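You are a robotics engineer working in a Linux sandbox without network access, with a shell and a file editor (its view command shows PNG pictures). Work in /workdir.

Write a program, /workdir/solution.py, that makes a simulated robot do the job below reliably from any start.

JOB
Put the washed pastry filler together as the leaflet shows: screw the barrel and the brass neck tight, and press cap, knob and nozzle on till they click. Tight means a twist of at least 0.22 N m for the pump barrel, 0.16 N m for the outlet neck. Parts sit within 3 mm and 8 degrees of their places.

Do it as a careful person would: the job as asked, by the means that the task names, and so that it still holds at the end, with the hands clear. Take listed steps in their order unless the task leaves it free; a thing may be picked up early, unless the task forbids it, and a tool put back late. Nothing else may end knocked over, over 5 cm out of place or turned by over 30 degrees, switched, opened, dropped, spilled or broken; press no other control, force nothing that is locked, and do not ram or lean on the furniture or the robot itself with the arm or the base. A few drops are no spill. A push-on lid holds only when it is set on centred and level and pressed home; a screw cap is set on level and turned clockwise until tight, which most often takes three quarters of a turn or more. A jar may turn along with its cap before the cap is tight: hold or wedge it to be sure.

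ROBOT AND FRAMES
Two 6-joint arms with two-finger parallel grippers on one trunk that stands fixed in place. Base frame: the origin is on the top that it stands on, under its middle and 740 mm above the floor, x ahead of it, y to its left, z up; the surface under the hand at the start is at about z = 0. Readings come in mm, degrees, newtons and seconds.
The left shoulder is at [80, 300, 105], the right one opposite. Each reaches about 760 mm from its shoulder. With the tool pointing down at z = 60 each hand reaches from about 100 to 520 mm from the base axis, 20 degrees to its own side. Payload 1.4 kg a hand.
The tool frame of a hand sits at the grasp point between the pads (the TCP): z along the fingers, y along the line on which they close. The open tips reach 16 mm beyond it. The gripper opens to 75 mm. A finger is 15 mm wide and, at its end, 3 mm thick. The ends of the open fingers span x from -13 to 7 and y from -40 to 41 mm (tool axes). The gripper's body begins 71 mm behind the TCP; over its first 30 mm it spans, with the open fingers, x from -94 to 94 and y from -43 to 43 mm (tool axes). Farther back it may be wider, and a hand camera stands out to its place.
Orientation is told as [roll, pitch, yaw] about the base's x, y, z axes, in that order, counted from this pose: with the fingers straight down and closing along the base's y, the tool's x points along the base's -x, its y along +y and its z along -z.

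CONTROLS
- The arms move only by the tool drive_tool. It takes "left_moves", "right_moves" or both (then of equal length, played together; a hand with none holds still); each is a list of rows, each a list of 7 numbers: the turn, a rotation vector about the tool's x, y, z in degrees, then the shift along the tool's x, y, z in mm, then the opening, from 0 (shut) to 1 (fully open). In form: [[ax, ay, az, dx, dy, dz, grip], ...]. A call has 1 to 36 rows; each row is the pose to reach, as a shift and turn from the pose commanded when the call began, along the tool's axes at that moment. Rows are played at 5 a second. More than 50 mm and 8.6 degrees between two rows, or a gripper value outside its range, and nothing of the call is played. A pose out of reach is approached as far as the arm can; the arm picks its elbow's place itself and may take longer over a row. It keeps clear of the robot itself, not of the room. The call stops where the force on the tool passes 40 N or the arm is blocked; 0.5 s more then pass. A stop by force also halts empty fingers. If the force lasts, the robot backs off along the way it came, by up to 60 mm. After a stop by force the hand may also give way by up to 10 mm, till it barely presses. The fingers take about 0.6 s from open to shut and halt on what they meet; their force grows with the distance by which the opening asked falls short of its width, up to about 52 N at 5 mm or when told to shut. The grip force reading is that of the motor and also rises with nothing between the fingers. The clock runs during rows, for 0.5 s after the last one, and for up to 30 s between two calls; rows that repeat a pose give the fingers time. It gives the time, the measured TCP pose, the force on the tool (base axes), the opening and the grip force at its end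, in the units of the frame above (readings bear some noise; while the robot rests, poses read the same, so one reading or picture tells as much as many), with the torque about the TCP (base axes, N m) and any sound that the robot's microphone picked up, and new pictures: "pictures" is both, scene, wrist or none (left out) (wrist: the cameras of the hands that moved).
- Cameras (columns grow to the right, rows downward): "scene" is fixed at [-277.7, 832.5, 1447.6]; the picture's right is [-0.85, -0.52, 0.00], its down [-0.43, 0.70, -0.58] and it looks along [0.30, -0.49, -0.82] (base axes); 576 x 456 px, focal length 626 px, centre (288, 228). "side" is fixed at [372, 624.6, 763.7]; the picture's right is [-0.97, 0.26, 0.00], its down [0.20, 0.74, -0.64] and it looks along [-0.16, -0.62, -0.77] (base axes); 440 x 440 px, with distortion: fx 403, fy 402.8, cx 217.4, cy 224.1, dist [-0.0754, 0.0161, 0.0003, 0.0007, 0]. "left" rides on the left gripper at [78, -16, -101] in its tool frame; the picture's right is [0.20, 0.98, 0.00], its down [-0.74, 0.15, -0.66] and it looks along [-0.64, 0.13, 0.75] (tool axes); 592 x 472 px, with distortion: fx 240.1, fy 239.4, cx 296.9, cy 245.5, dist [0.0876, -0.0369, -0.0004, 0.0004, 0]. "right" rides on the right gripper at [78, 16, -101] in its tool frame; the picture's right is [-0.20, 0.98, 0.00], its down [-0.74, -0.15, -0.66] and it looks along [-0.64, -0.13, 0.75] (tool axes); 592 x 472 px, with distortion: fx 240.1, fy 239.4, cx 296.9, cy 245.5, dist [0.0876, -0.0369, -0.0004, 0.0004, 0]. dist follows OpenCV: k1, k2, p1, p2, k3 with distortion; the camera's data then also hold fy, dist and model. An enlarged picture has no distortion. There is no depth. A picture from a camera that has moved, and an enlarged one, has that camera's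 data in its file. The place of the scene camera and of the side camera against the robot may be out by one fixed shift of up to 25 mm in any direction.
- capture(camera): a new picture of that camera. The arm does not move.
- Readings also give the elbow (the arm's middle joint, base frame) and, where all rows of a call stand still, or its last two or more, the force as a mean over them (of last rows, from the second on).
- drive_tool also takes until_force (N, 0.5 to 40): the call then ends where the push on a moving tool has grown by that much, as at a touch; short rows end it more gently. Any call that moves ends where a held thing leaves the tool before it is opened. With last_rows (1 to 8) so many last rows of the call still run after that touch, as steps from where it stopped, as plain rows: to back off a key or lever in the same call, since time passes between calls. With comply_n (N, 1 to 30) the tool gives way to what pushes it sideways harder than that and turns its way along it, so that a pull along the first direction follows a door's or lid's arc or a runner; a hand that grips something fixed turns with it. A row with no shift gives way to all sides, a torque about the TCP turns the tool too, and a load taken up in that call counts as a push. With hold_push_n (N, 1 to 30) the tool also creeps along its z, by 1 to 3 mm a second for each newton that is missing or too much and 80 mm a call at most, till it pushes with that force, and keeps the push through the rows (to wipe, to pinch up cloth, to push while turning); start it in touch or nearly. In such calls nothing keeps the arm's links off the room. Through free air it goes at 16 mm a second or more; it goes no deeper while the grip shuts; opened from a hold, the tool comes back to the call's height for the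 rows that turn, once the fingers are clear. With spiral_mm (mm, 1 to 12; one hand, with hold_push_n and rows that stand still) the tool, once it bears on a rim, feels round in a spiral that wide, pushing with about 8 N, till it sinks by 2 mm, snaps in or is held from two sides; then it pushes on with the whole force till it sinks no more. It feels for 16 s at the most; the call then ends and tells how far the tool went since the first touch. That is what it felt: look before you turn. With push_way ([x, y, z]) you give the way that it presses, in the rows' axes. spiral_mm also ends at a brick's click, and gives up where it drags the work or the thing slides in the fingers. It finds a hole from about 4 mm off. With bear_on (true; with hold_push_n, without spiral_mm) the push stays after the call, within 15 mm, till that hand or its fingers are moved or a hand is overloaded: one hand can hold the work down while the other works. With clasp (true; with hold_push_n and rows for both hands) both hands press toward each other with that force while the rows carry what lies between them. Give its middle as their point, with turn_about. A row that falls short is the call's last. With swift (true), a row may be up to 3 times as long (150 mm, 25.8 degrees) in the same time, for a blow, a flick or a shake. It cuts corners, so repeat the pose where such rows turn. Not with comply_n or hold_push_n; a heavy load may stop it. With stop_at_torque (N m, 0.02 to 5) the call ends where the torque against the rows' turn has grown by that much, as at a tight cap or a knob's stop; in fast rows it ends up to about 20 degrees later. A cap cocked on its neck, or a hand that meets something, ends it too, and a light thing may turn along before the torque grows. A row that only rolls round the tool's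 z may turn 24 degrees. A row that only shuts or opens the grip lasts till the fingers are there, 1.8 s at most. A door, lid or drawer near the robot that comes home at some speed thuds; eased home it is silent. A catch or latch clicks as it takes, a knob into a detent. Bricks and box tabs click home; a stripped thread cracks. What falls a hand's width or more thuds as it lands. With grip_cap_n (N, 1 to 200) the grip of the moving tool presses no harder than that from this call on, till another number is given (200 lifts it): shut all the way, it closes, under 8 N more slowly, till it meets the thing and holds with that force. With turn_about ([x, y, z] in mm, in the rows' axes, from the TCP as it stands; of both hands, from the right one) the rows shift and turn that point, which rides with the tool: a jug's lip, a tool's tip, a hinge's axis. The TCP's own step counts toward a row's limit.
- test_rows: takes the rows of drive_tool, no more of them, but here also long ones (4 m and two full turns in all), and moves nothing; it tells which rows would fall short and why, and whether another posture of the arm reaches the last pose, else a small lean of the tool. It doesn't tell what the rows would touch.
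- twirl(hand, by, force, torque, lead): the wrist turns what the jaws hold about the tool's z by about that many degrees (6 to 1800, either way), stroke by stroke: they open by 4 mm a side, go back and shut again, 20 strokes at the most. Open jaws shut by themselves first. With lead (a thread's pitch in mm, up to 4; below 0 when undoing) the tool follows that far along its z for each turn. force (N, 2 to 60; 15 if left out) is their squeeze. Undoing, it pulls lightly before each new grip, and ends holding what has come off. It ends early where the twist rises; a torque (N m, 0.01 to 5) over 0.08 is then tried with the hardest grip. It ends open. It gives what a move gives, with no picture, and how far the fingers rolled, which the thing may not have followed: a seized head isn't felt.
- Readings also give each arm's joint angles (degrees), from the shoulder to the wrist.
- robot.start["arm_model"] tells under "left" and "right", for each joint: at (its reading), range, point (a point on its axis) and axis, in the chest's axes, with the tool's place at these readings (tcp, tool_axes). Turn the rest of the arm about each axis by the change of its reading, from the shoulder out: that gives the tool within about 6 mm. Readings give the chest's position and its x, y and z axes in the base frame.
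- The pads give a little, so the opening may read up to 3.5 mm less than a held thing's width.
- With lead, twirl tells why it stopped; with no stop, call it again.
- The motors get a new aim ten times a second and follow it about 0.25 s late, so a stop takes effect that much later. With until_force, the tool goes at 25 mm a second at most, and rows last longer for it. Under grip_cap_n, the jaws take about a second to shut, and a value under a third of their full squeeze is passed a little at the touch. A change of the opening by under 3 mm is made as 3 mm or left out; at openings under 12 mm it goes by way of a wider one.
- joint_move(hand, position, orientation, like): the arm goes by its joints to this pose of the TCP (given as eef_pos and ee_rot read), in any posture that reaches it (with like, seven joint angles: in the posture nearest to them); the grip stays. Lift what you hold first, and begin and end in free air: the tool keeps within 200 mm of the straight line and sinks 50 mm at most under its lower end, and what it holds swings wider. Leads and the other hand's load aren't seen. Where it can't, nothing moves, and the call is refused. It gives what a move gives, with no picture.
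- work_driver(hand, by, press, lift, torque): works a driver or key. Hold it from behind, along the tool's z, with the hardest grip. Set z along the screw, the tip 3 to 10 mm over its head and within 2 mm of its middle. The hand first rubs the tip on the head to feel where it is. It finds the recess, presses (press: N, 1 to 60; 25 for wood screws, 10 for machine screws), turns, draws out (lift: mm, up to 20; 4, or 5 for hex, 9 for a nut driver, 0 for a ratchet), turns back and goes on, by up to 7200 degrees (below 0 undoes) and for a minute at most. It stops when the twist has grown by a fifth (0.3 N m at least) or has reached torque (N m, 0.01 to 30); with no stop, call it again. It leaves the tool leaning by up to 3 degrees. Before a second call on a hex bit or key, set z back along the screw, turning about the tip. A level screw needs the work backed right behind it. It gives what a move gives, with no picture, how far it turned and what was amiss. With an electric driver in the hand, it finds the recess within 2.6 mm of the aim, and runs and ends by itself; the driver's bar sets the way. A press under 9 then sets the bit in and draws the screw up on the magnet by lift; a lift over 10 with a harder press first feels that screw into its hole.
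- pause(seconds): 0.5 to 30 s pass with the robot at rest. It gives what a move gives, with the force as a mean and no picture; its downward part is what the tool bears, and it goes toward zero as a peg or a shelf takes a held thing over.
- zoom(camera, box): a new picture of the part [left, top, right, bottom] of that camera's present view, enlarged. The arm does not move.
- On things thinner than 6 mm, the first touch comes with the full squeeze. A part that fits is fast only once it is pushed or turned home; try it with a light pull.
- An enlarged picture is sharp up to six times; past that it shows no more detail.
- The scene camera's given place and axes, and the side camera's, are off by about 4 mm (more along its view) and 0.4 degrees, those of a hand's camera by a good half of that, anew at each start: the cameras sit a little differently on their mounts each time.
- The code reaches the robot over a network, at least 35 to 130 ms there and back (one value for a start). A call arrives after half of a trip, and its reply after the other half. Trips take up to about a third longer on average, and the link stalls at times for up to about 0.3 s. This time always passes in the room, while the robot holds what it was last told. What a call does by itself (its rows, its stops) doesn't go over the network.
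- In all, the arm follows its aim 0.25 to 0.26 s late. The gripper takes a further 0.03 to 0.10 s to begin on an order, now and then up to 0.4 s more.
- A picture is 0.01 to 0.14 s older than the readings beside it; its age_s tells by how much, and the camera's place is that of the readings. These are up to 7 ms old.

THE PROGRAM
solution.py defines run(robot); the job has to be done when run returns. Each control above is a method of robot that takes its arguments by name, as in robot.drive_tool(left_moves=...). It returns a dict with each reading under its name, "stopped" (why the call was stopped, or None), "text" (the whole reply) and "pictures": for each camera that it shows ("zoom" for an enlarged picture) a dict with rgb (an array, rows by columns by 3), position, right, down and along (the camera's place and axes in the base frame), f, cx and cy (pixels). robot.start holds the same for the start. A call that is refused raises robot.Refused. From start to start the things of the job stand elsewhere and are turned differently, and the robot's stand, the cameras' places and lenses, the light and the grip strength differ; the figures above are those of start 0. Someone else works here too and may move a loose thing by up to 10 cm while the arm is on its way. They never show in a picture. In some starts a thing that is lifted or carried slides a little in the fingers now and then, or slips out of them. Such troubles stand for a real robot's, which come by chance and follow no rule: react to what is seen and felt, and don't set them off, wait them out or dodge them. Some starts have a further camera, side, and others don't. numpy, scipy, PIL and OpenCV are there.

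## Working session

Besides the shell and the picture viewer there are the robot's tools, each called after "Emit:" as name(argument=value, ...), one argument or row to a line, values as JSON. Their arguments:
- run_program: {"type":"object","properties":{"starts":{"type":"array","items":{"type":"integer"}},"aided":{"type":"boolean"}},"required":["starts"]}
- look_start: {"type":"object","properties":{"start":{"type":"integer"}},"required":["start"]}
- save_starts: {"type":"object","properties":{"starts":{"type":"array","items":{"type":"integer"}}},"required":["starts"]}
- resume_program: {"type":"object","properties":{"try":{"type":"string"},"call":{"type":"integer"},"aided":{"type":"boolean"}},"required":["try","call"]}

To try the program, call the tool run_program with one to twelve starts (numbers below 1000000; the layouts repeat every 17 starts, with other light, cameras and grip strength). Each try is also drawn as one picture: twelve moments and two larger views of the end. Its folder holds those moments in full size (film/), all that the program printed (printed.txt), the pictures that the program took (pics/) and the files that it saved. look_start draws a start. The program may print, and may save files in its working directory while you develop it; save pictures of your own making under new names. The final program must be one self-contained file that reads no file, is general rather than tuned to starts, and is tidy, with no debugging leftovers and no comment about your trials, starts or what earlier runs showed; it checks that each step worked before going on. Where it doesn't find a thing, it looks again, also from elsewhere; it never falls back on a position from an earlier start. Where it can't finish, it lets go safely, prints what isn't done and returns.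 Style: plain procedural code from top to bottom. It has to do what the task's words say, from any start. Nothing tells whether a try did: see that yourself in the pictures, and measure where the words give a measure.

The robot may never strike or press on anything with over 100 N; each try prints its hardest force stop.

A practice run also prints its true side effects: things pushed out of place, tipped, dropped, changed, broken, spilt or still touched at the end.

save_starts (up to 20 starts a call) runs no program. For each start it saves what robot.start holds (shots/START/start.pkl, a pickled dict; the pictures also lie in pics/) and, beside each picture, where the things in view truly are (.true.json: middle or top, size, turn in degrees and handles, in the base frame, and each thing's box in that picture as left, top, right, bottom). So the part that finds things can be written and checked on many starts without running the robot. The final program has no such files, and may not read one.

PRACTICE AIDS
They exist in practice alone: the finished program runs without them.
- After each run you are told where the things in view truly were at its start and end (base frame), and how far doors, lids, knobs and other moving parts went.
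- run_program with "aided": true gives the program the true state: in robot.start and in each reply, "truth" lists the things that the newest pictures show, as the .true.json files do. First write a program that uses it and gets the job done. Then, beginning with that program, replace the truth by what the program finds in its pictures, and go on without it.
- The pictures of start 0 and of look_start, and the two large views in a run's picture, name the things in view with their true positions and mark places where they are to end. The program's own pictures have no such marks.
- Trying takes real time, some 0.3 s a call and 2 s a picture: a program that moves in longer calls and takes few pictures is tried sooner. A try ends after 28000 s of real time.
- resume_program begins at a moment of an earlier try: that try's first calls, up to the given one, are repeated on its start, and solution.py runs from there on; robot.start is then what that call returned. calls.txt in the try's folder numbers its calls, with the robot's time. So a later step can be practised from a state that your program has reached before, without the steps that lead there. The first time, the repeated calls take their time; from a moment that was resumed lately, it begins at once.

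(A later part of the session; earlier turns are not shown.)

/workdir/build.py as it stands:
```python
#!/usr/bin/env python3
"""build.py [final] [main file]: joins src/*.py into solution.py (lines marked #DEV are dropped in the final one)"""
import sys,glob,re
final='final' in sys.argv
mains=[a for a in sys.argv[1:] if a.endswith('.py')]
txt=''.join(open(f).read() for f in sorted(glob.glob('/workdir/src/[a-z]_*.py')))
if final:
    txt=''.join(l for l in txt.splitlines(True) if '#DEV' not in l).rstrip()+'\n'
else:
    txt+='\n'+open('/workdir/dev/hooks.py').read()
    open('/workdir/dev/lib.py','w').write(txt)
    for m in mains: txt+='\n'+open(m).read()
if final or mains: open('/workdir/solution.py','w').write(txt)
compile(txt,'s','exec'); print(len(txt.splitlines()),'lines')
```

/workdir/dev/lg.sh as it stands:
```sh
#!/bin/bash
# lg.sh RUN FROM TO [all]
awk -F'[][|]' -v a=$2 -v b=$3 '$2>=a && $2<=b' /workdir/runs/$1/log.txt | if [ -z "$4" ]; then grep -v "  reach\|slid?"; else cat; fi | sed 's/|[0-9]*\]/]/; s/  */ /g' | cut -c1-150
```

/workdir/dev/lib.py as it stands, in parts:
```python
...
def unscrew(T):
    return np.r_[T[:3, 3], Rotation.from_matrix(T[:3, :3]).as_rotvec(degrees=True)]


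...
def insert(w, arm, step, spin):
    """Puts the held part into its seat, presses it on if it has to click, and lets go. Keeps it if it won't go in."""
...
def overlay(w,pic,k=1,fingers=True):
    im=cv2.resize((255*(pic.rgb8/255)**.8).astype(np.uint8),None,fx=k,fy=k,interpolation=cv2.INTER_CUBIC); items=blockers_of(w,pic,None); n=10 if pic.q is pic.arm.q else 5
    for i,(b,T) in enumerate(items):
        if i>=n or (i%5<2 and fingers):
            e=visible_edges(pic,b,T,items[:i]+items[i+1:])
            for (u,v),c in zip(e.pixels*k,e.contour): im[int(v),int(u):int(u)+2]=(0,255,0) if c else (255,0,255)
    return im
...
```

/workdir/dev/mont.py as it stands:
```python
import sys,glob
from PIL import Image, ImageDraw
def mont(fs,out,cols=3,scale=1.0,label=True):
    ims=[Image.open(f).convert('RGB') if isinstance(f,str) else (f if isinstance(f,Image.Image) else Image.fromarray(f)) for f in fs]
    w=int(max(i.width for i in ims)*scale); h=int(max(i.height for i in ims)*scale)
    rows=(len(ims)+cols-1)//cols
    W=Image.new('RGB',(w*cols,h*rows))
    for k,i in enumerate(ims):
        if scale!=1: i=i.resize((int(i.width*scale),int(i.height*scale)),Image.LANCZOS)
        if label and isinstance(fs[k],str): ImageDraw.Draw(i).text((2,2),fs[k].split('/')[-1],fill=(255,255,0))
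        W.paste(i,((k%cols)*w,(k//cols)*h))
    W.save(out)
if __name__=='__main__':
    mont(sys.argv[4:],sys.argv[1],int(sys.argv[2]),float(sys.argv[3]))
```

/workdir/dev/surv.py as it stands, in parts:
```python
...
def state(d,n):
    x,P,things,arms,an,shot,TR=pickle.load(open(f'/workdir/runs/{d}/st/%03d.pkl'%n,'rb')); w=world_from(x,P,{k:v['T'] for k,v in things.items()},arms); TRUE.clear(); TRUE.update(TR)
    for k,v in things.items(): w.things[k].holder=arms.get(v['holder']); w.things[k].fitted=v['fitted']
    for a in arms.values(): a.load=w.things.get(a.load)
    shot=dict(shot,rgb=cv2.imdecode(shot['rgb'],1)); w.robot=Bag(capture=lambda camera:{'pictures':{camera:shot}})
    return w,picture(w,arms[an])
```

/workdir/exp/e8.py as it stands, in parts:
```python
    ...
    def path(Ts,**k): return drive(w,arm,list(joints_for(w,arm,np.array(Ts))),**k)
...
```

View /workdir/runs/040_start112/film.png

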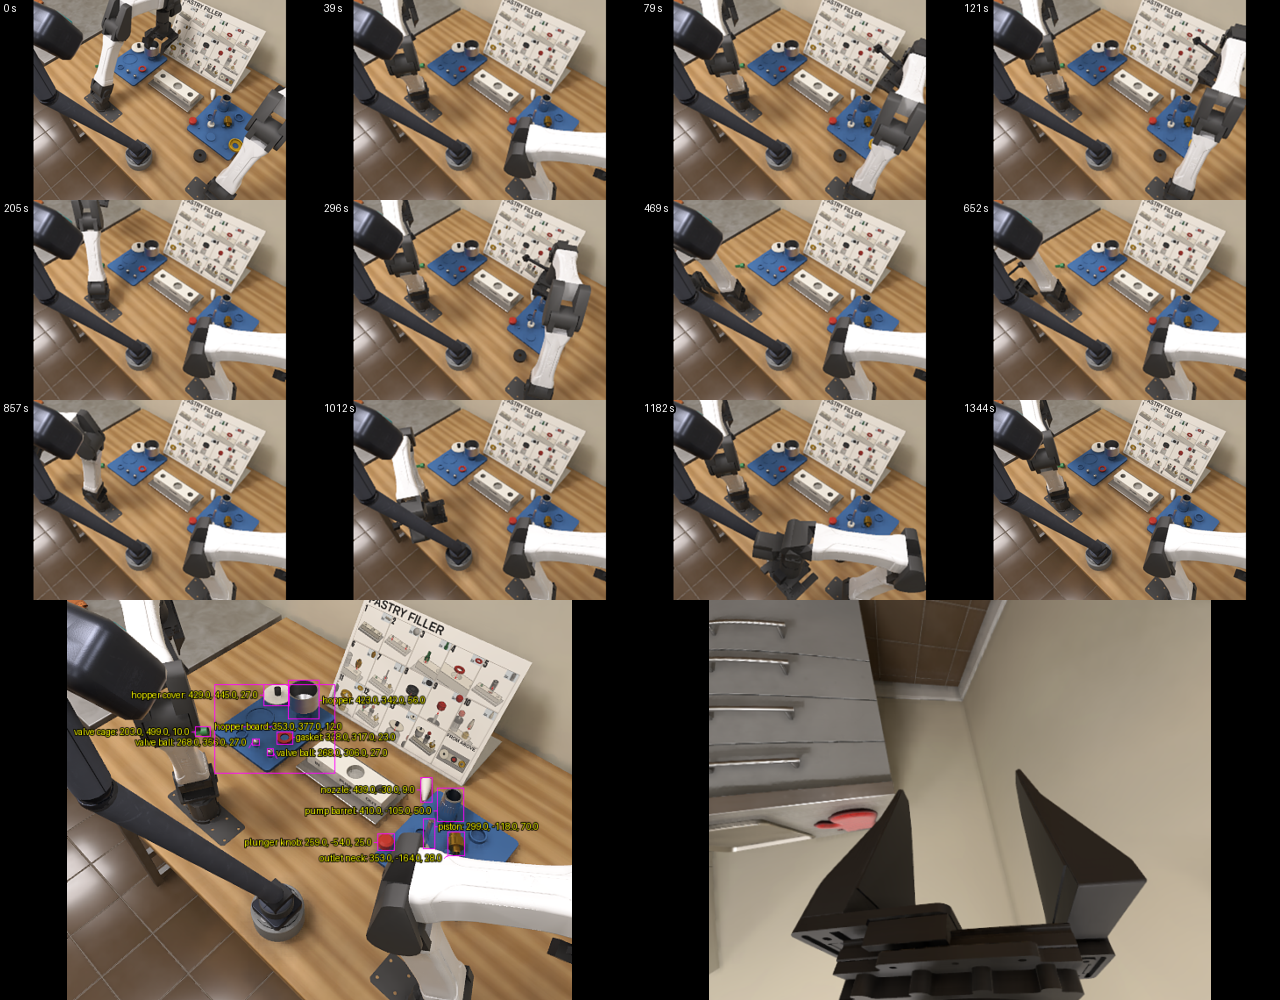

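```bash
cd /workdir; ls runs/040_start112; ls runs/040_start112/pics | head; ls runs/040_start112/pics | wc -l; head -60 runs/040_start112/calls.txt | cut -c1-220
```

```text
calls.txt
film
film.png
pics
printed.txt
solution.py
000_left.json
000_left.png
000_right.json
000_right.png
000_scene.json
000_scene.png
000_side.json
000_side.png
003_left.json
003_left.png
530
1 1.4 s drive_tool
2 3.8 s drive_tool
3 3.9 s capture
4 4.0 s zoom
5 5.9 s drive_tool
6 5.9 s capture
7 6.0 s zoom
8 7.8 s drive_tool
9 7.8 s capture
10 7.9 s zoom
11 9.9 s drive_tool
12 11.3 s drive_tool
13 13.7 s drive_tool
14 13.9 s capture
15 14.0 s zoom
16 15.8 s drive_tool
17 15.8 s capture
18 15.9 s zoom
19 17.7 s drive_tool
20 17.8 s capture
21 17.8 s zoom
22 19.8 s drive_tool
23 23.3 s drive_tool
24 23.4 s zoom
25 27.5 s drive_tool
26 32.5 s drive_tool
27 32.5 s zoom
28 38.8 s drive_tool
29 41.6 s drive_tool
30 41.7 s zoom
31 45.4 s drive_tool
32 48.2 s drive_tool
33 48.3 s zoom
34 52.3 s drive_tool
35 54.9 s drive_tool
36 55.0 s zoom
37 57.2 s drive_tool
38 57.3 s zoom
39 60.0 s drive_tool
40 60.0 s zoom
41 63.2 s drive_tool
42 66.0 s drive_tool
43 66.1 s zoom
44 69.5 s drive_tool
45 72.1 s drive_tool
46 72.2 s zoom
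47 74.9 s drive_tool
48 78.9 s drive_tool
49 79.0 s zoom
50 83.4 s drive_tool
51 86.2 s drive_tool
52 86.2 s zoom
53 88.7 s drive_tool
54 88.8 s zoom
55 91.3 s drive_tool
56 91.3 s zoom
57 94.6 s drive_tool
58 94.7 s zoom
59 97.0 s drive_tool
60 97.0 s zoom
```

```bash
cd /workdir/runs/040_start112/pics; python3 /workdir/dev/mont.py /tmp/m.png 5 0.55 003_left.png 006_left.png 009_left.png 014_right.png 017_right.png 020_right.png $(ls *_zoom.png | sed -n 7,20p)
```

```text
Traceback (most recent call last):
  File "/workdir/dev/mont.py", line 14, in <module>
    mont(sys.argv[4:],sys.argv[1],int(sys.argv[2]),float(sys.argv[3]))
    ~~~~^^^^^^^^^^^^^^^^^^^^^^^^^^^^^^^^^^^^^^^^^^^^^^^^^^^^^^^^^^^^^^
  File "/workdir/dev/mont.py", line 4, in mont
    ims=[Image.open(f).convert('RGB') if isinstance(f,str) else (f if isinstance(f,Image.Image) else Image.fromarray(f)) for f in fs]
         ~~~~~~~~~~^^^
FileNotFoundError: [Errno 2] No such file or directory: '006_left.png'
```

View /tmp/m.png

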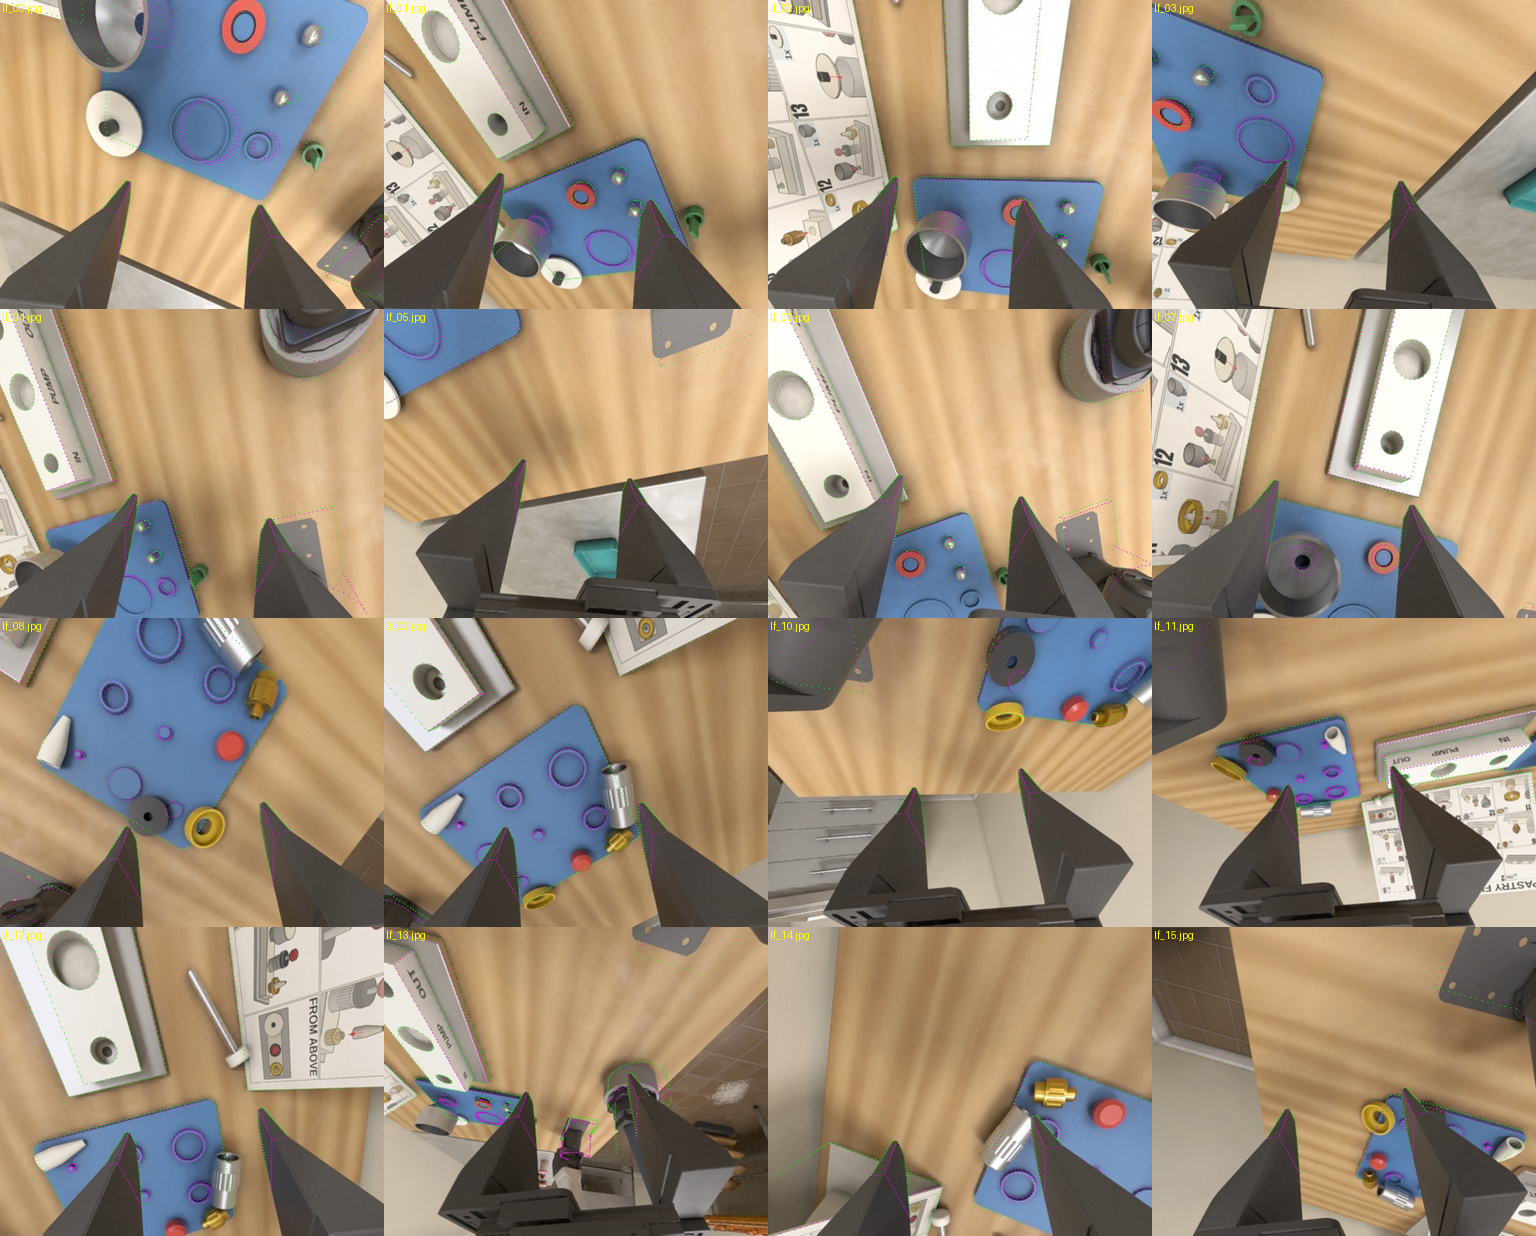

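View /workdir/runs/040_start115/film.png

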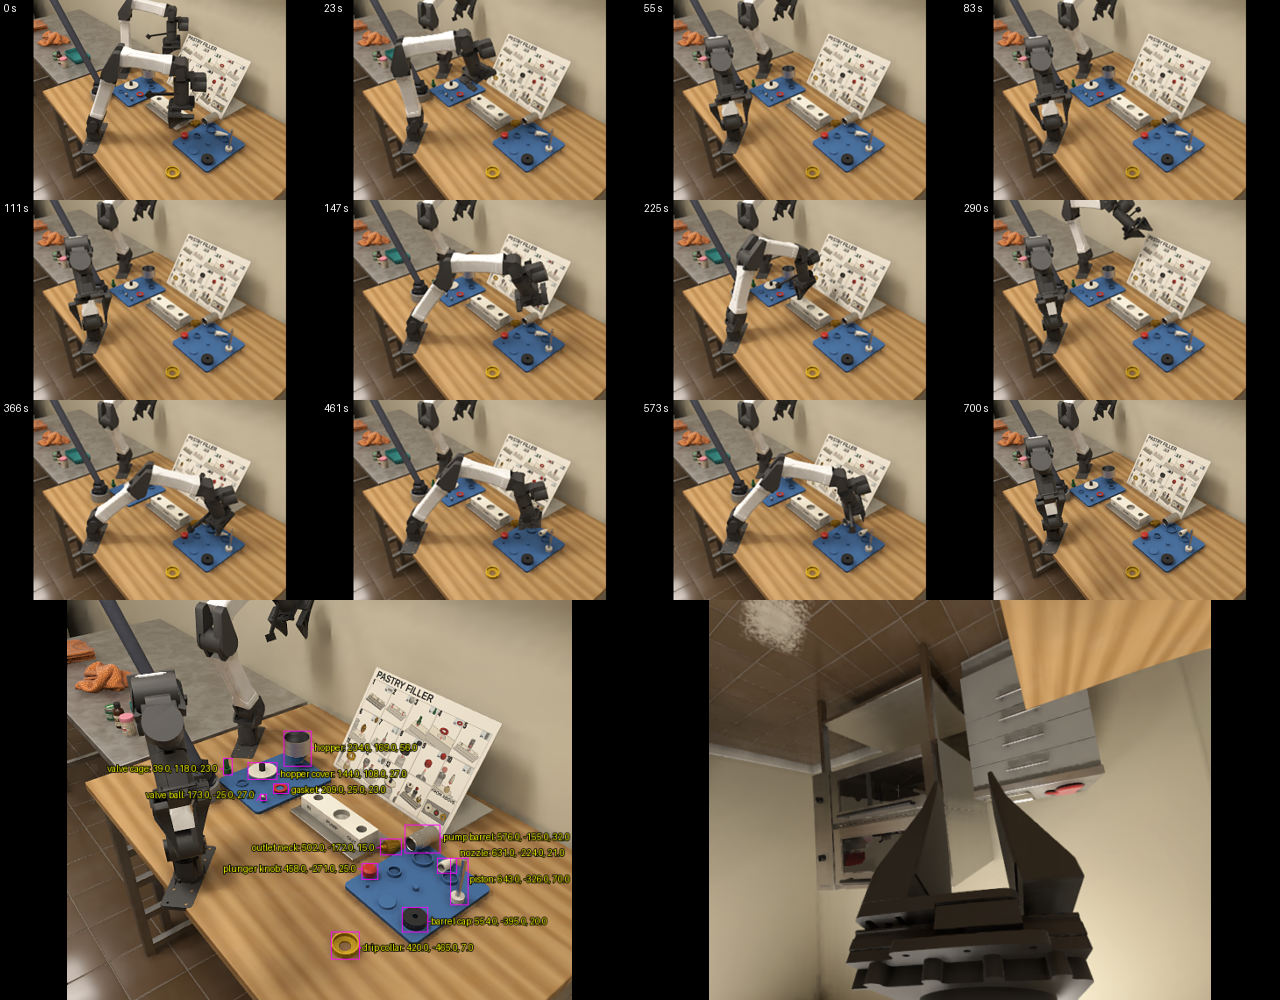

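```bash
cd /workdir; python3 build.py exp/none.py; cp /tmp/final1.py /tmp/final1_bak.py; cp runs/040_start113/solution.py /tmp/final2.py
```

```text
2408 lines
```

Emit:
run_program(
  starts=[112,115,118,121],
  aided=true,
)

```text
start 112: the program ran to its end; ended at 741 s after 351 calls; force stops 0; side effects: none; picture: runs/041_start112/film.png
truly, at the start (base frame, mm): valve ball middle [268.0, 306.0, 27.0], turned -89.0 degrees; valve ball middle [268.0, 356.0, 27.0], turned -89.0 degrees; valve cage middle [203.0, 499.0, 10.0], turned -117.0 degrees; hopper middle [423.0, 342.0, 56.0], turned -89.0 degrees; hopper cover middle [429.0, 445.0, 27.0], turned 20.0 degrees; gasket middle [328.0, 317.0, 23.0], turned -89.0 degrees; piston middle [299.0, -118.0, 70.0], turned 55.0 degrees; drip collar middle [289.0, -244.0, 19.0], turned -96.0 degrees; pump barrel middle [410.0, -105.0, 50.0], turned 90.0 degrees; barrel cap middle [163.0, -166.0, 8.0], turned -100.0 degrees; plunger knob middle [259.0, -54.0, 25.0], turned -105.0 degrees; outlet neck middle [353.0, -164.0, 28.0], turned 125.0 degrees; nozzle middle [439.0, -30.0, 9.0], turned 97.0 degrees; hopper board middle [353.0, 377.0, 12.0], turned -89.0 degrees; pump board middle [340.0, -155.0, 11.0], turned -90.0 degrees; pastry filler base middle [345.0, 115.0, 25.0], turned -90.0 degrees
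truly, at the end (base frame, mm): valve ball middle [268.0, 306.0, 27.0], turned -89.0 degrees; valve ball middle [268.0, 356.0, 27.0], turned -89.0 degrees; valve cage middle [203.0, 499.0, 10.0], turned -117.0 degrees; hopper middle [423.0, 342.0, 56.0], turned -89.0 degrees; hopper cover middle [429.0, 445.0, 27.0], turned 20.0 degrees; gasket middle [328.0, 317.0, 23.0], turned -89.0 degrees; piston middle [299.0, -118.0, 70.0], turned 55.0 degrees; drip collar middle [289.0, -244.0, 19.0], turned -96.0 degrees; pump barrel middle [410.0, -105.0, 50.0], turned 90.0 degrees; barrel cap middle [163.0, -166.0, 8.0], turned -100.0 degrees; plunger knob middle [259.0, -54.0, 25.0], turned -105.0 degrees; outlet neck middle [353.0, -164.0, 28.0], turned 125.0 degrees; nozzle middle [439.0, -30.0, 9.0], turned 97.0 degrees; hopper board middle [353.0, 377.0, 12.0], turned -89.0 degrees
Not fitted: ball, ball 2, cage, gasket, barrel, neck, piston, cap, knob, nozzle, collar, hopper, cover

start 115: the program ran to its end; ended at 1283 s after 735 calls; force stops 0; side effects: none; picture: runs/041_start115/film.png
truly, at the start (base frame, mm): valve ball middle [173.0, -25.0, 27.0], turned -45.0 degrees; valve ball middle [138.0, 11.0, 27.0], turned -45.0 degrees; valve cage middle [39.0, 118.0, 23.0], turned 40.0 degrees; hopper middle [234.0, 169.0, 56.0], turned -85.0 degrees; hopper cover middle [144.0, 108.0, 27.0], turned -45.0 degrees; gasket middle [209.0, 25.0, 23.0], turned -45.0 degrees; piston middle [643.0, -326.0, 70.0], turned 25.0 degrees; drip collar middle [420.0, -465.0, 7.0], turned 115.0 degrees; pump barrel middle [572.0, -152.0, 32.0], turned -42.0 degrees; barrel cap middle [554.0, -395.0, 20.0], turned 138.0 degrees; plunger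 knob middle [458.0, -272.0, 25.0], turned -127.0 degrees; outlet neck middle [502.0, -172.0, 15.0], turned 115.0 degrees; nozzle middle [620.0, -240.0, 21.0], turned 72.0 degrees; pump board middle [562.0, -293.0, 11.0], turned -45.0 degrees; pastry filler base middle [375.0, -99.0, 25.0], turned -45.0 degrees; hopper board middle [184.0, 85.0, 12.0], turned -45.0 degrees
truly, at the end (base frame, mm): valve ball middle [434.0, -158.0, 27.0], turned -85.0 degrees; valve ball middle [320.0, -44.0, 27.0], turned 12.0 degrees; valve cage middle [320.0, -44.0, 44.0], turned 129.0 degrees; hopper middle [319.0, -44.0, 83.0], turned -134.0 degrees; hopper cover middle [318.0, -44.0, 135.0], turned -85.0 degrees; gasket middle [383.0, -107.0, 37.0], turned -153.0 degrees; piston middle [384.0, -107.0, 96.0], turned 53.0 degrees; drip collar middle [434.0, -158.0, 79.0], turned 144.0 degrees; pump barrel middle [383.0, -107.0, 76.0], turned -94.0 degrees; barrel cap middle [383.0, -107.0, 112.0], turned 176.0 degrees; plunger knob middle [384.0, -107.0, 154.0], turned -118.0 degrees; outlet neck middle [434.0, -158.0, 62.0], turned -104.0 degrees; nozzle middle [434.0, -159.0, 100.0], turned -72.0 degrees
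The pastry filler is assembled.

start 118: the program ran to its end; ended at 3194 s after 1639 calls; force stops 0; side effects: none; picture: runs/041_start118/film.png
truly, at the start (base frame, mm): valve ball middle [264.0, 32.0, 27.0], turned -91.0 degrees; valve ball middle [265.0, 82.0, 27.0], turned -91.0 degrees; valve cage middle [192.0, 123.0, 23.0], turned -2.0 degrees; hopper middle [440.0, 105.0, 56.0], turned 177.0 degrees; hopper cover middle [339.0, 146.0, 27.0], turned -91.0 degrees; gasket middle [324.0, 41.0, 23.0], turned -91.0 degrees; piston middle [399.0, -467.0, 70.0], turned -47.0 degrees; drip collar middle [99.0, -581.0, 7.0], turned -38.0 degrees; pump barrel middle [362.0, -334.0, 20.0], turned 90.0 degrees; barrel cap middle [169.0, -480.0, 8.0], turned 136.0 degrees; plunger knob middle [300.0, -404.0, 25.0], turned -100.0 degrees; outlet neck middle [351.0, -551.0, 27.0], turned 129.0 degrees; nozzle middle [453.0, -453.0, 22.0], turned 70.0 degrees; pastry filler base middle [345.0, -185.0, 25.0], turned -90.0 degrees; pump board middle [352.0, -477.0, 11.0], turned -93.0 degrees; filler leaflet middle [602.0, -186.0, 133.0], turned -91.0 degrees
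truly, at the end (base frame, mm): valve ball middle [345.0, -269.0, 27.0], turned -149.0 degrees; valve ball middle [345.0, -107.0, 27.0], turned -105.0 degrees; valve cage middle [345.0, -107.0, 44.0], turned 33.0 degrees; hopper middle [440.0, 105.0, 56.0], turned 177.0 degrees; hopper cover middle [339.0, 146.0, 27.0], turned -91.0 degrees; gasket middle [345.0, -196.0, 36.0], turned 123.0 degrees; piston middle [345.0, -197.0, 96.0], turned 1.0 degrees; drip collar middle [99.0, -581.0, 7.0], turned -38.0 degrees; pump barrel middle [345.0, -197.0, 76.0], turned 28.0 degrees; barrel cap middle [345.0, -197.0, 112.0], turned -177.0 degrees; plunger knob middle [345.0, -197.0, 154.0], turned -64.0 degrees; outlet neck middle [345.0, -269.0, 62.0], turned -131.0 degrees; nozzle middle [132.0, 81.0, 9.0], turned -25.0 degrees; pump board middle [356.0, -479.0, 11.0], turned -90.0 degrees
The nozzle slipped out of the fingers; looking for it.
The nozzle slipped out of the fingers; looking for it.
Not fitted: nozzle, collar, hopper, cover

start 121: the program ran to its end; ended at 1928 s after 1059 calls; force stops 0; side effects: none; picture: runs/041_start121/film.png
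truly, at the start (base frame, mm): valve ball middle [263.0, 108.0, 27.0], turned -91.0 degrees; valve ball middle [264.0, 158.0, 27.0], turned -91.0 degrees; valve cage middle [151.0, 272.0, 10.0], turned 98.0 degrees; hopper middle [444.0, 200.0, 56.0], turned 71.0 degrees; hopper cover middle [338.0, 222.0, 27.0], turned -91.0 degrees; gasket middle [323.0, 117.0, 23.0], turned -91.0 degrees; piston middle [401.0, -179.0, 19.0], turned 179.0 degrees; drip collar middle [132.0, -458.0, 7.0], turned 159.0 degrees; pump barrel middle [456.0, -307.0, 32.0], turned 148.0 degrees; barrel cap middle [187.0, -353.0, 8.0], turned -173.0 degrees; plunger knob middle [370.0, -315.0, 25.0], turned -156.0 degrees; outlet neck middle [236.0, -214.0, 15.0], turned 94.0 degrees; nozzle middle [446.0, -407.0, 21.0], turned -48.0 degrees; pump board middle [340.0, -355.0, 11.0], turned -90.0 degrees; hopper board middle [349.0, 177.0, 12.0], turned -91.0 degrees; pastry filler base middle [345.0, -85.0, 25.0], turned -90.0 degrees
truly, at the end (base frame, mm): valve ball middle [345.0, -170.0, 27.0], turned -110.0 degrees; valve ball middle [345.0, -8.0, 27.0], turned -53.0 degrees; valve cage middle [346.0, -8.0, 44.0], turned 23.0 degrees; hopper middle [345.0, -8.0, 83.0], turned 36.0 degrees; hopper cover middle [344.0, -8.0, 135.0], turned -115.0 degrees; gasket middle [345.0, -99.0, 36.0], turned 65.0 degrees; piston middle [346.0, -97.0, 96.0], turned -90.0 degrees; drip collar middle [346.0, -169.0, 79.0], turned 160.0 degrees; pump barrel middle [345.0, -98.0, 76.0], turned 130.0 degrees; barrel cap middle [345.0, -98.0, 112.0], turned 2.0 degrees; plunger knob middle [346.0, -97.0, 154.0], turned -117.0 degrees; outlet neck middle [345.0, -170.0, 62.0], turned 8.0 degrees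; nozzle middle [345.0, -170.0, 100.0], turned -76.0 degrees; pump board middle [340.0, -355.0, 11.0], turned -90.0 degrees; hopper board middle [349.0, 177.0, 12.0], turned -91.0 degrees
The pastry filler is assembled.
```

```bash
cd /workdir; head -60 runs/041_start112/log.txt | cut -c1-170; tail -5 runs/041_start112/log.txt
```

```text
[24|30] pin left base 0.74
[27|39] pin right base 0.68
[33|54] boards [0.50 0.49 0.45 0.59]
[36|61] pin left hopper board 0.50
[38|65] pin left hopper board 0.31
[40|69] pin left hopper board 0.51
[43|76] pin right pump board 0.59
[49|88] leaflet [-12.0 254.8 1.2] [601 128 133] yaw -89 tilt 0 [345 115  25] yaw -90 tilt 0
[73|132]   base? 0.32
[77|145] collar [ 1.2  0.6 -0. ] tilt 1/0
[77|146] gasket [-3.2 -1.1 -4.9] tilt 1/0
[77|147] knob [ 0.7  0.7 -1.7] tilt 1/0
[77|148] cage [17.2 -9.   4.8] tilt 96/98
[77|149] neck [ 0.9 -0.1 -2.3] tilt 88/90
[77|151] cover [ 59.7 -19.   -1.6] tilt 155/0
[77|154] hopper None
[77|156] cap [ 2.   0.7 -0. ] tilt 2/0
[77|159] barrel [ 1.5  0.3 -1.6] tilt 1/0
[77|163] nozzle [1.9 0.5 0.2] tilt 100/101
[77|167] piston [ 1.5  0.7 -0.5] tilt 0/0
[77|169] ball [-11.3 -12.1 -20.9] tilt 0/0
[77|171] ball 2 [386.4 248.6 -20.4] tilt 1/0
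[77|171] == CP 77 ball 
[82|193] inspect ball [245.5 369.0 6.2] 0
[88|207] search ball 0 170 3 [268 306  27] yaw -89 tilt 0
[92|216] inspect ball [266.8 363.2 16.1] 0
[106|256] search ball 140 400 7 [268 306  27] yaw -89 tilt 0
[130|311] search ball 370 2000 11 [268 306  27] yaw -89 tilt 0
[134|322] inspect ball [467.6 -488.0 7.6] 0
[145|350] search ball 0 400 5 [268 306  27] yaw -89 tilt 0
[146|355] == CP 146 ball 
[154|370] search ball 0 170 4 [268 306  27] yaw -89 tilt 0
[158|377]   base? 0.57
[177|415]   base? 0.36
[181|423] search ball 140 400 13 [268 306  27] yaw -89 tilt 0
[185|435] inspect ball [681.7 -73.9 7.5] 0
[205|478] search ball 370 2000 9 [268 306  27] yaw -89 tilt 0
[209|490] inspect ball [-24.8 -88.1 6.8] 0
[213|500] inspect ball [499.9 -493.5 7.4] 0
[218|511]   base? 0.76
[228|531]   base? 0.74
[235|544]   base? 0.35
[239|556]   base? 0.35
[243|564] search ball 0 400 14 [268 306  27] yaw -89 tilt 0
[247|575] inspect ball [683.2 -73.9 7.4] 0
[248|583] == CP 248 ball 
[256|602] search ball 0 170 4 [268 306  27] yaw -89 tilt 0
[260|611]   base? 0.57
[277|650]   base? 0.34
[287|670] search ball 140 400 15 [268 306  27] yaw -89 tilt 0
[293|690] inspect ball [258.3 361.1 8.3] 0
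[314|745] search ball 370 2000 9 [268 306  27] yaw -89 tilt 0
[318|756] inspect ball [68.9 -495.6 7.0] 0
[323|774] inspect ball [686.5 340.2 7.9] 0
[327|786]   base? 0.77
[350|837] search ball 0 400 13 [268 306  27] yaw -89 tilt 0
[351|847] END 13
[318|756] inspect ball [68.9 -495.6 7.0] 0
[323|774] inspect ball [686.5 340.2 7.9] 0
[327|786]   base? 0.77
[350|837] search ball 0 400 13 [268 306  27] yaw -89 tilt 0
[351|847] END 13
```

```bash
cd /workdir; head -26 runs/041_start115/log.txt | cut -c1-150; grep -n "DONE\|SLIP\|LOOSE\|search\|EXC\|END" runs/041_start118/log.txt | cut -c1-120;  grep -n "DONE\|SLIP\|LOOSE\|search\|EXC\|END" runs/041_start121/log.txt | cut -c1-120
```

```text
[24|33] pin right base 0.66
[27|43] pin left base 0.77
[33|60] boards [0.46 0.64 0.52 0.47]
[36|68] pin right pump board 0.64
[39|75] pin left hopper board 0.53
[41|80] pin left hopper board 0.37
[43|84] pin left hopper board 0.45
[48|96] leaflet [-17.1 265.3 -0.8] [550 100 133] yaw -46 tilt 0 [375 -99  25] yaw -45 tilt 0
[78|166] collar [1.2 0.8 0.5] tilt 4/0
[78|166] gasket [-1.1 -1.2 -6.2] tilt 7/0
[78|169] knob [ 2.8  0.1 -1.1] tilt 1/0
[78|171] cage [ 0.   0.8 -0.1] tilt 0/0
[78|172] neck [ 2.1  0.4 -2.2] tilt 90/90
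[78|174] cover [-0.2  0.4 -4. ] tilt 0/0
[78|177] hopper [ 0.   1.1 -4. ] tilt 1/0
[78|179] cap [ 2.1 -0.6 -0.2] tilt 2/0
[78|182] barrel [ 2.8  0.8 -0.7] tilt 91/90
[78|183] nozzle [ 1.9 -0.4  0. ] tilt 101/101
[78|185] piston [ 3.5  0.2 -2.7] tilt 0/0
[78|187] ball [ 7.8 -0.2 -7.9] tilt 0/0
[78|188] ball 2 [ 0.4  0.3 -0. ] tilt 0/0
[78|188] == CP 78 ball 
[83|221] inspect ball [149.1 2.4 18.9] [-0.3  0.9  1.2] tilt 2/0
[83|222] plan ball right lean -10 G [-2.9 0.0 18.7] first 19.89 last 4.40 onward 4.40 0
[87|234]   see ball (0.65 1 1.42 [3.6 4.4 0.8 0.2 -0.0 0.1]) 0 [-0.2  5.2  1.3] tilt 2/0
[88|236]    reach [1.5 2.3 1.5]
50:[105|255] DONE ball
81:[140|328] DONE ball 2
120:[179|399] DONE cage
147:[209|460] DONE gasket
203:[294|764] DONE barrel
277:[414|1193] DONE neck
312:[447|1269] DONE piston
364:[491|1379] DONE cap
403:[527|1460] DONE knob
416:[541|1499] SLIPPED
1058:[1103|3143] SLIPPED
1563:[1639|4791] END 4
52:[106|259] DONE ball
88:[145|329] DONE ball 2
162:[221|528] DONE cage
229:[305|725] DONE gasket
319:[426|1129] DONE barrel
408:[557|1544] DONE neck
412:[569|1559] search piston 0 170 4 [ 401 -180   19] yaw 179 tilt 90
494:[660|1752] DONE piston
565:[728|1865] DONE cap
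605:[765|1926] DONE knob
808:[950|2476] DONE nozzle
838:[982|2540] DONE collar
881:[1023|2612] DONE hopper
912:[1058|2688] DONE cover
913:[1059|2692] END 0
```

```bash
cd /workdir; export OMP_NUM_THREADS=1 OPENBLAS_NUM_THREADS=1; ls runs/041_start112/st | head -40 | tr '\n' ' '; cat > /tmp/v1.py <<'E'
import sys,glob,pickle; sys.path.insert(0,'/workdir/dev')
from surv import *
d=sys.argv[1]; fs=[]
for n in map(int,sys.argv[2:]):
    w,pic=state(d,n); f='/tmp/v_%03d.jpg'%n; cv2.imwrite(f,overlay(w,pic)[...,::-1]); fs.append(f)
    hb=w.things['hopper board'].T
    print(n,pic.arm.name,None if hb is None else unscrew(hb)[[0,1,2,5]], w.x[pic.arm.slots][:18])
mont(fs,'/tmp/m.png',4,0.7)
E
python3 /tmp/v1.py 041_start112 24 30 36 38 40 46 49 52 54 56 58 60
```

```text
003.pkl 004.pkl 006.pkl 007.pkl 009.pkl 010.pkl 014.pkl 015.pkl 017.pkl 018.pkl 020.pkl 021.pkl 024.pkl 027.pkl 030.pkl 033.pkl 036.pkl 038.pkl 040.pkl 043.pkl 046.pkl 049.pkl 052.pkl 054.pkl 056.pkl 058.pkl 060.pkl 062.pkl 064.pkl 066.pkl 069.pkl 071.pkl 073.pkl 075.pkl 077.pkl 080.pkl 082.pkl 084.pkl 086.pkl 088.pkl 24 left None [ 0.    0.    0.    0.    0.    0.    0.    0.    0.    0.    0.    0.   -0.47  1.04 -1.46  0.17 -0.18  0.05]
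30 left None [ 0.2   0.27 -0.68  2.9  -1.93 -2.66  2.81 -1.68  2.47  0.18  0.02  0.02 -0.54  0.91 -1.48  0.11 -0.15  0.05]
36 left None [ 0.2   0.27 -0.68  2.9  -1.93 -2.66  2.81 -1.68  2.47  0.18  0.02  0.02 -0.54  0.91 -1.48  0.11 -0.15  0.05]
38 left None [ 0.2   0.27 -0.68  2.9  -1.93 -2.66  2.81 -1.68  2.47  0.18  0.02  0.02 -0.54  0.91 -1.48  0.11 -0.15  0.05]
40 left None [ 0.2   0.27 -0.68  2.9  -1.93 -2.66  2.81 -1.68  2.47  0.18  0.02  0.02 -0.54  0.91 -1.48  0.11 -0.15  0.05]
46 left [ 314.3   408.25    0.   -177.94] [ 0.24  0.18 -0.63  2.79 -2.09 -3.45  1.13 -2.16  2.28  0.2  -0.01  0.02 -0.54  0.9  -1.48  0.11 -0.15  0.04]
49 right [ 361.79  405.69    0.   -177.7 ] [-0.17 -0.47 -0.64 -0.22 -0.96  1.33 -3.12  1.62  0.47 -0.04 -0.38 -0.02  0.51 -2.54  2.67  0.18  0.11 -0.12]
52 left [ 364.61  410.07    0.   -178.43] [ 0.41 -0.15 -0.36  3.19 -1.7  -2.51  2.8   2.05  1.84  0.21 -0.22  0.04 -0.49  0.91 -1.47  0.11 -0.17  0.04]
54 left [ 364.61  410.07    0.   -178.43] [ 0.41 -0.15 -0.36  3.19 -1.7  -2.51  2.8   2.05  1.84  0.21 -0.22  0.04 -0.49  0.91 -1.47  0.11 -0.17  0.04]
56 left [ 367.3   408.76    0.01 -178.88] [ 0.1  -0.19 -0.25  3.13 -1.69 -2.46  5.26  2.42  1.92  0.21 -0.27  0.01 -0.53  0.89 -1.47  0.11 -0.15  0.04]
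58 left [ 366.63  409.02    0.01 -178.91] [ 0.22 -0.15 -0.05  3.2  -1.49 -2.3   5.72  2.4   2.38  0.15 -0.39  0.02 -0.62  0.55 -1.48 -0.04 -0.12  0.06]
60 left [ 366.63  409.02    0.01 -178.91] [ 0.22 -0.15 -0.05  3.2  -1.49 -2.3   5.72  2.4   2.38  0.15 -0.39  0.02 -0.62  0.55 -1.48 -0.04 -0.12  0.06]
```

View /tmp/m.png

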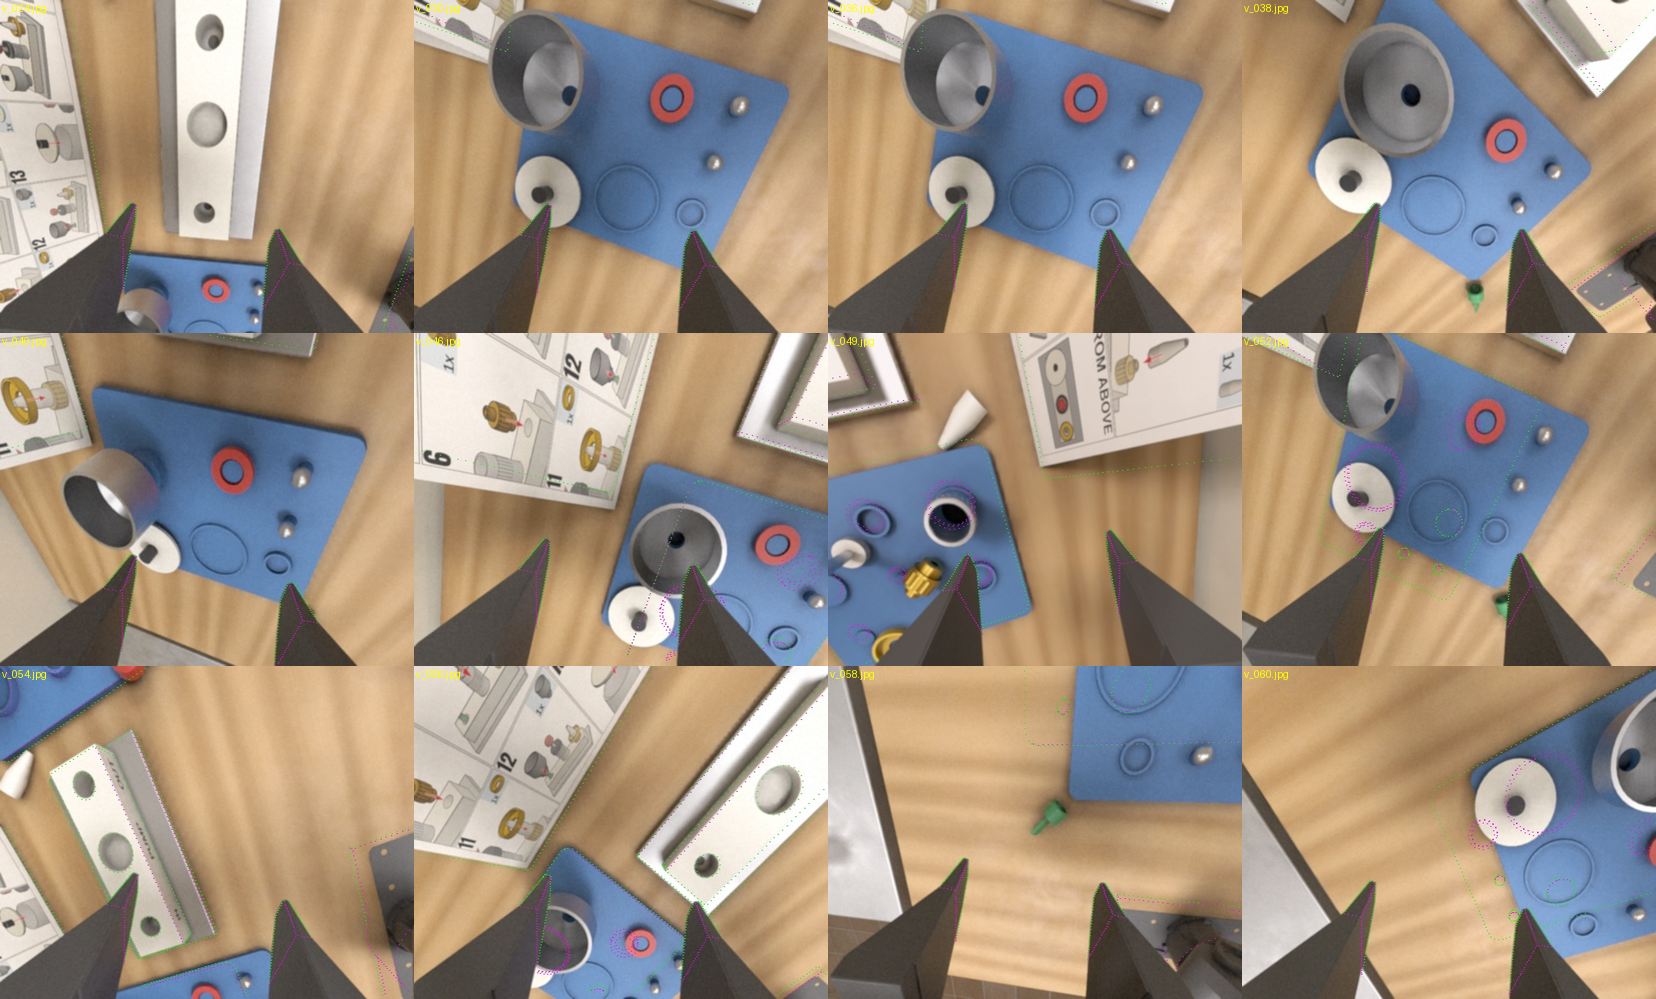

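```bash
cd /workdir; dev/lg.sh 041_start118 527 760 | grep -v "== CP\|see " | cut -c1-130 | head -90
```

```text
[527] true 142.17 [ 344 -197 154] yaw -64 tilt 0 (142.00 167.00)
[527] DONE knob
[531] inspect nozzle [455.7 -450.4 22.0] [-0.2 1. -0.1] tilt 101/102
[531] plan nozzle right lean -114 G [-9.6 0.0 6.6] first 11.80 last inf onward 53.53 48
[539] close nozzle [-0.40 0.77 0.15 -0.32 -0.04 -0.33]
[540] gap 22.00 23.00
[541] STOP drive_tool stopped in row 5 (right hand): the held thing left the tool; the commanded pose is now the measured one
[541] SLIPPED
[547] inspect nozzle [452.5 -452.6 39.5] [0.3 0.4 0.4] tilt 101/101
[547] plan nozzle right lean -114 G [-9.6 0.0 6.6] first 19.40 last inf onward 58.51 48
[557] close nozzle [0.0 0.5 -1.5 -0.0 -0.3 -0.3]
[558] gap 21.50 23.00
[560] set down [130.9 -40.9 15.1] 0 54.77
[564] base? 0.25
[575] inspect nozzle [150.0 -60.0 9.9] [-0.2 -1.4 1.4] tilt 101/101
[575] plan nozzle right lean 58 G [8.8 0.0 18.7] first 13.36 last 12.33 onward 12.33 0
[587] close nozzle [0.16 0.03 0.12 0.13 -0.02 0.27]
[588] gap 20.80 23.00
[596] over seat [-2.3 -0.6 -1.2 -0.3 0.4 -0.3]
[600] over seat [-0.5 0.8 -1.9 0.4 0.2 -0.0]
[605] depth -1.12 [-3.7 -8.3 7.3] [-0.37 0.06 0.08 0.05 -0.32 -0.14]
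[607] depth -1.12 [0.9 -4.4 6.6] [-0.37 0.00 -0.06 -0.15 -0.41 -0.02]
[609] depth 1.49 [-2.0 -2.2 5.6] [-0.29 0.09 0.03 0.12 -0.21 -0.06]
[611] over seat [-0.36 0.06 0.44 0.10 -0.75 -0.30]
[617] depth -0.95 [-8.1 -11.1 11.2] [-0.36 -0.02 -0.00 0.11 -0.32 0.13]
[619] depth -1.18 [-5.0 -7.4 10.1] [-0.36 -0.13 -0.02 -0.07 -0.38 0.18]
[621] depth 1.79 [-0.5 -2.4 5.5] [-0.16 -0.03 -0.02 0.18 -0.04 0.02]
[623] over seat [0.07 -0.77 0.82 -0.13 -0.18 -0.10]
[625] over seat [0.3 1.0 1.9 0.0 -0.2 -0.0]
[628] depth -1.13 [-3.6 -5.7 9.1] [-0.35 -0.01 -0.00 0.16 -0.18 -0.08]
[630] depth -1.26 [0.5 -6.7 9.9] [-0.31 -0.06 0.01 -0.31 -0.44 0.13]
[632] depth 1.82 [-3.8 -5.3 7.6] [-0.21 0.03 0.04 0.08 -0.08 0.10]
[634] over seat [-1.0 -0.6 -0.1 0.5 -0.5 -0.3]
[638] depth -1.80 [-9.2 -8.6 8.8] [-0.28 -0.11 -0.01 0.13 -0.24 0.05]
[640] depth -1.78 [-3.1 -4.8 9.1] [-0.23 -0.05 -0.02 -0.04 -0.33 0.18]
[642] depth 0.28 [-4.7 -8.8 8.2] [-0.14 0.05 -0.04 0.20 -0.07 0.02]
[643] set down [129.8 107.0 15.2] 0 4.41
[658] inspect nozzle [130.0 80.0 9.8] [ 0.2 -0.3 0.1] tilt 101/101
[658] plan nozzle right lean 58 G [8.8 0.0 18.7] first 17.01 last 12.34 onward 12.34 0
[667] close nozzle [-0.42 -0.45 -0.23 0.01 -0.08 -0.21]
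[668] gap 20.80 23.00
[675] over seat [-3.9 0.2 -3.2 -0.2 0.4 -0.3]
[679] over seat [0.6 0.5 -1.2 0.3 0.2 0.1]
[682] depth -1.98 [-4.4 -6.5 9.0] [-0.40 -0.20 0.06 0.09 -0.23 -0.05]
[684] depth -1.93 [-0.7 -6.1 9.3] [-0.39 -0.20 0.00 -0.12 -0.50 0.09]
[686] depth 1.02 [-1.7 -0.7 5.1] [-0.23 0.01 0.01 0.16 -0.13 -0.02]
[689] over seat [-0.4 -0.0 1.0 -0.1 -0.2 -0.0]
[693] depth -1.37 [-5.2 -8.2 9.9] [-0.29 0.03 -0.06 0.22 -0.37 0.09]
[695] depth -1.10 [-0.5 -3.7 9.1] [-0.21 -0.01 -0.05 -0.02 -0.52 0.16]
[697] depth 0.98 [-3.1 -2.4 6.2] [-0.20 0.04 -0.04 0.27 -0.18 0.05]
[700] over seat [0.4 0.2 1.8 -0.2 -0.3 -0.1]
[702] over seat [0.92 0.50 0.49 -0.44 -0.26 -0.02]
[705] depth -1.91 [-5.3 -6.5 9.2] [-0.30 -0.01 0.08 0.04 -0.33 -0.02]
[707] depth -2.05 [0.1 -6.5 7.8] [-0.33 -0.08 0.01 -0.18 -0.43 0.15]
[709] depth 1.35 [-2.7 -2.9 6.3] [-0.20 0.08 -0.05 0.24 -0.08 0.03]
[712] over seat [0.2 -0.5 1.2 -0.1 -0.4 -0.1]
[716] depth -1.46 [-5.8 -8.1 9.7] [-0.29 -0.08 0.12 -0.03 -0.31 0.03]
[718] depth -1.57 [-3.6 -3.2 11.1] [-0.22 -0.14 0.08 -0.18 -0.50 0.18]
[720] depth 1.44 [-3.3 -4.0 7.6] [-0.20 0.05 0.05 0.09 -0.09 0.02]
[721] set down [129.6 107.0 15.0] 0 4.80
[729] STOP drive_tool stopped in row 5 (right hand): the force on the tool changed by as much as was asked; the commanded pose now
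[736] inspect nozzle [130.0 80.0 9.9] [ 0.7 0.1 -0.6] tilt 99/101
[736] plan nozzle right lean 58 G [8.8 0.0 18.7] first 32.05 last 12.34 onward 12.34 0
[747] close nozzle [0.57 0.05 -0.14 -0.06 0.09 0.23]
[748] gap 20.80 23.00
[754] over seat [-0.8 0.5 -1.8 0.3 2.8 -0.2]
[757] over seat [0.0 -0.1 -2.0 -0.1 -0.1 0.0]
[760] depth -0.80 [-3.0 -3.6 7.8] [-0.41 -0.00 0.01 0.27 -0.19 -0.01]
```

```bash
cd /workdir/runs/040_start115/pics; python3 /workdir/dev/mont.py /tmp/m2.png 5 0.55 $(ls *_zoom.png | awk -F_ '$1>100' | head -15)
```

```text
(no output)
```

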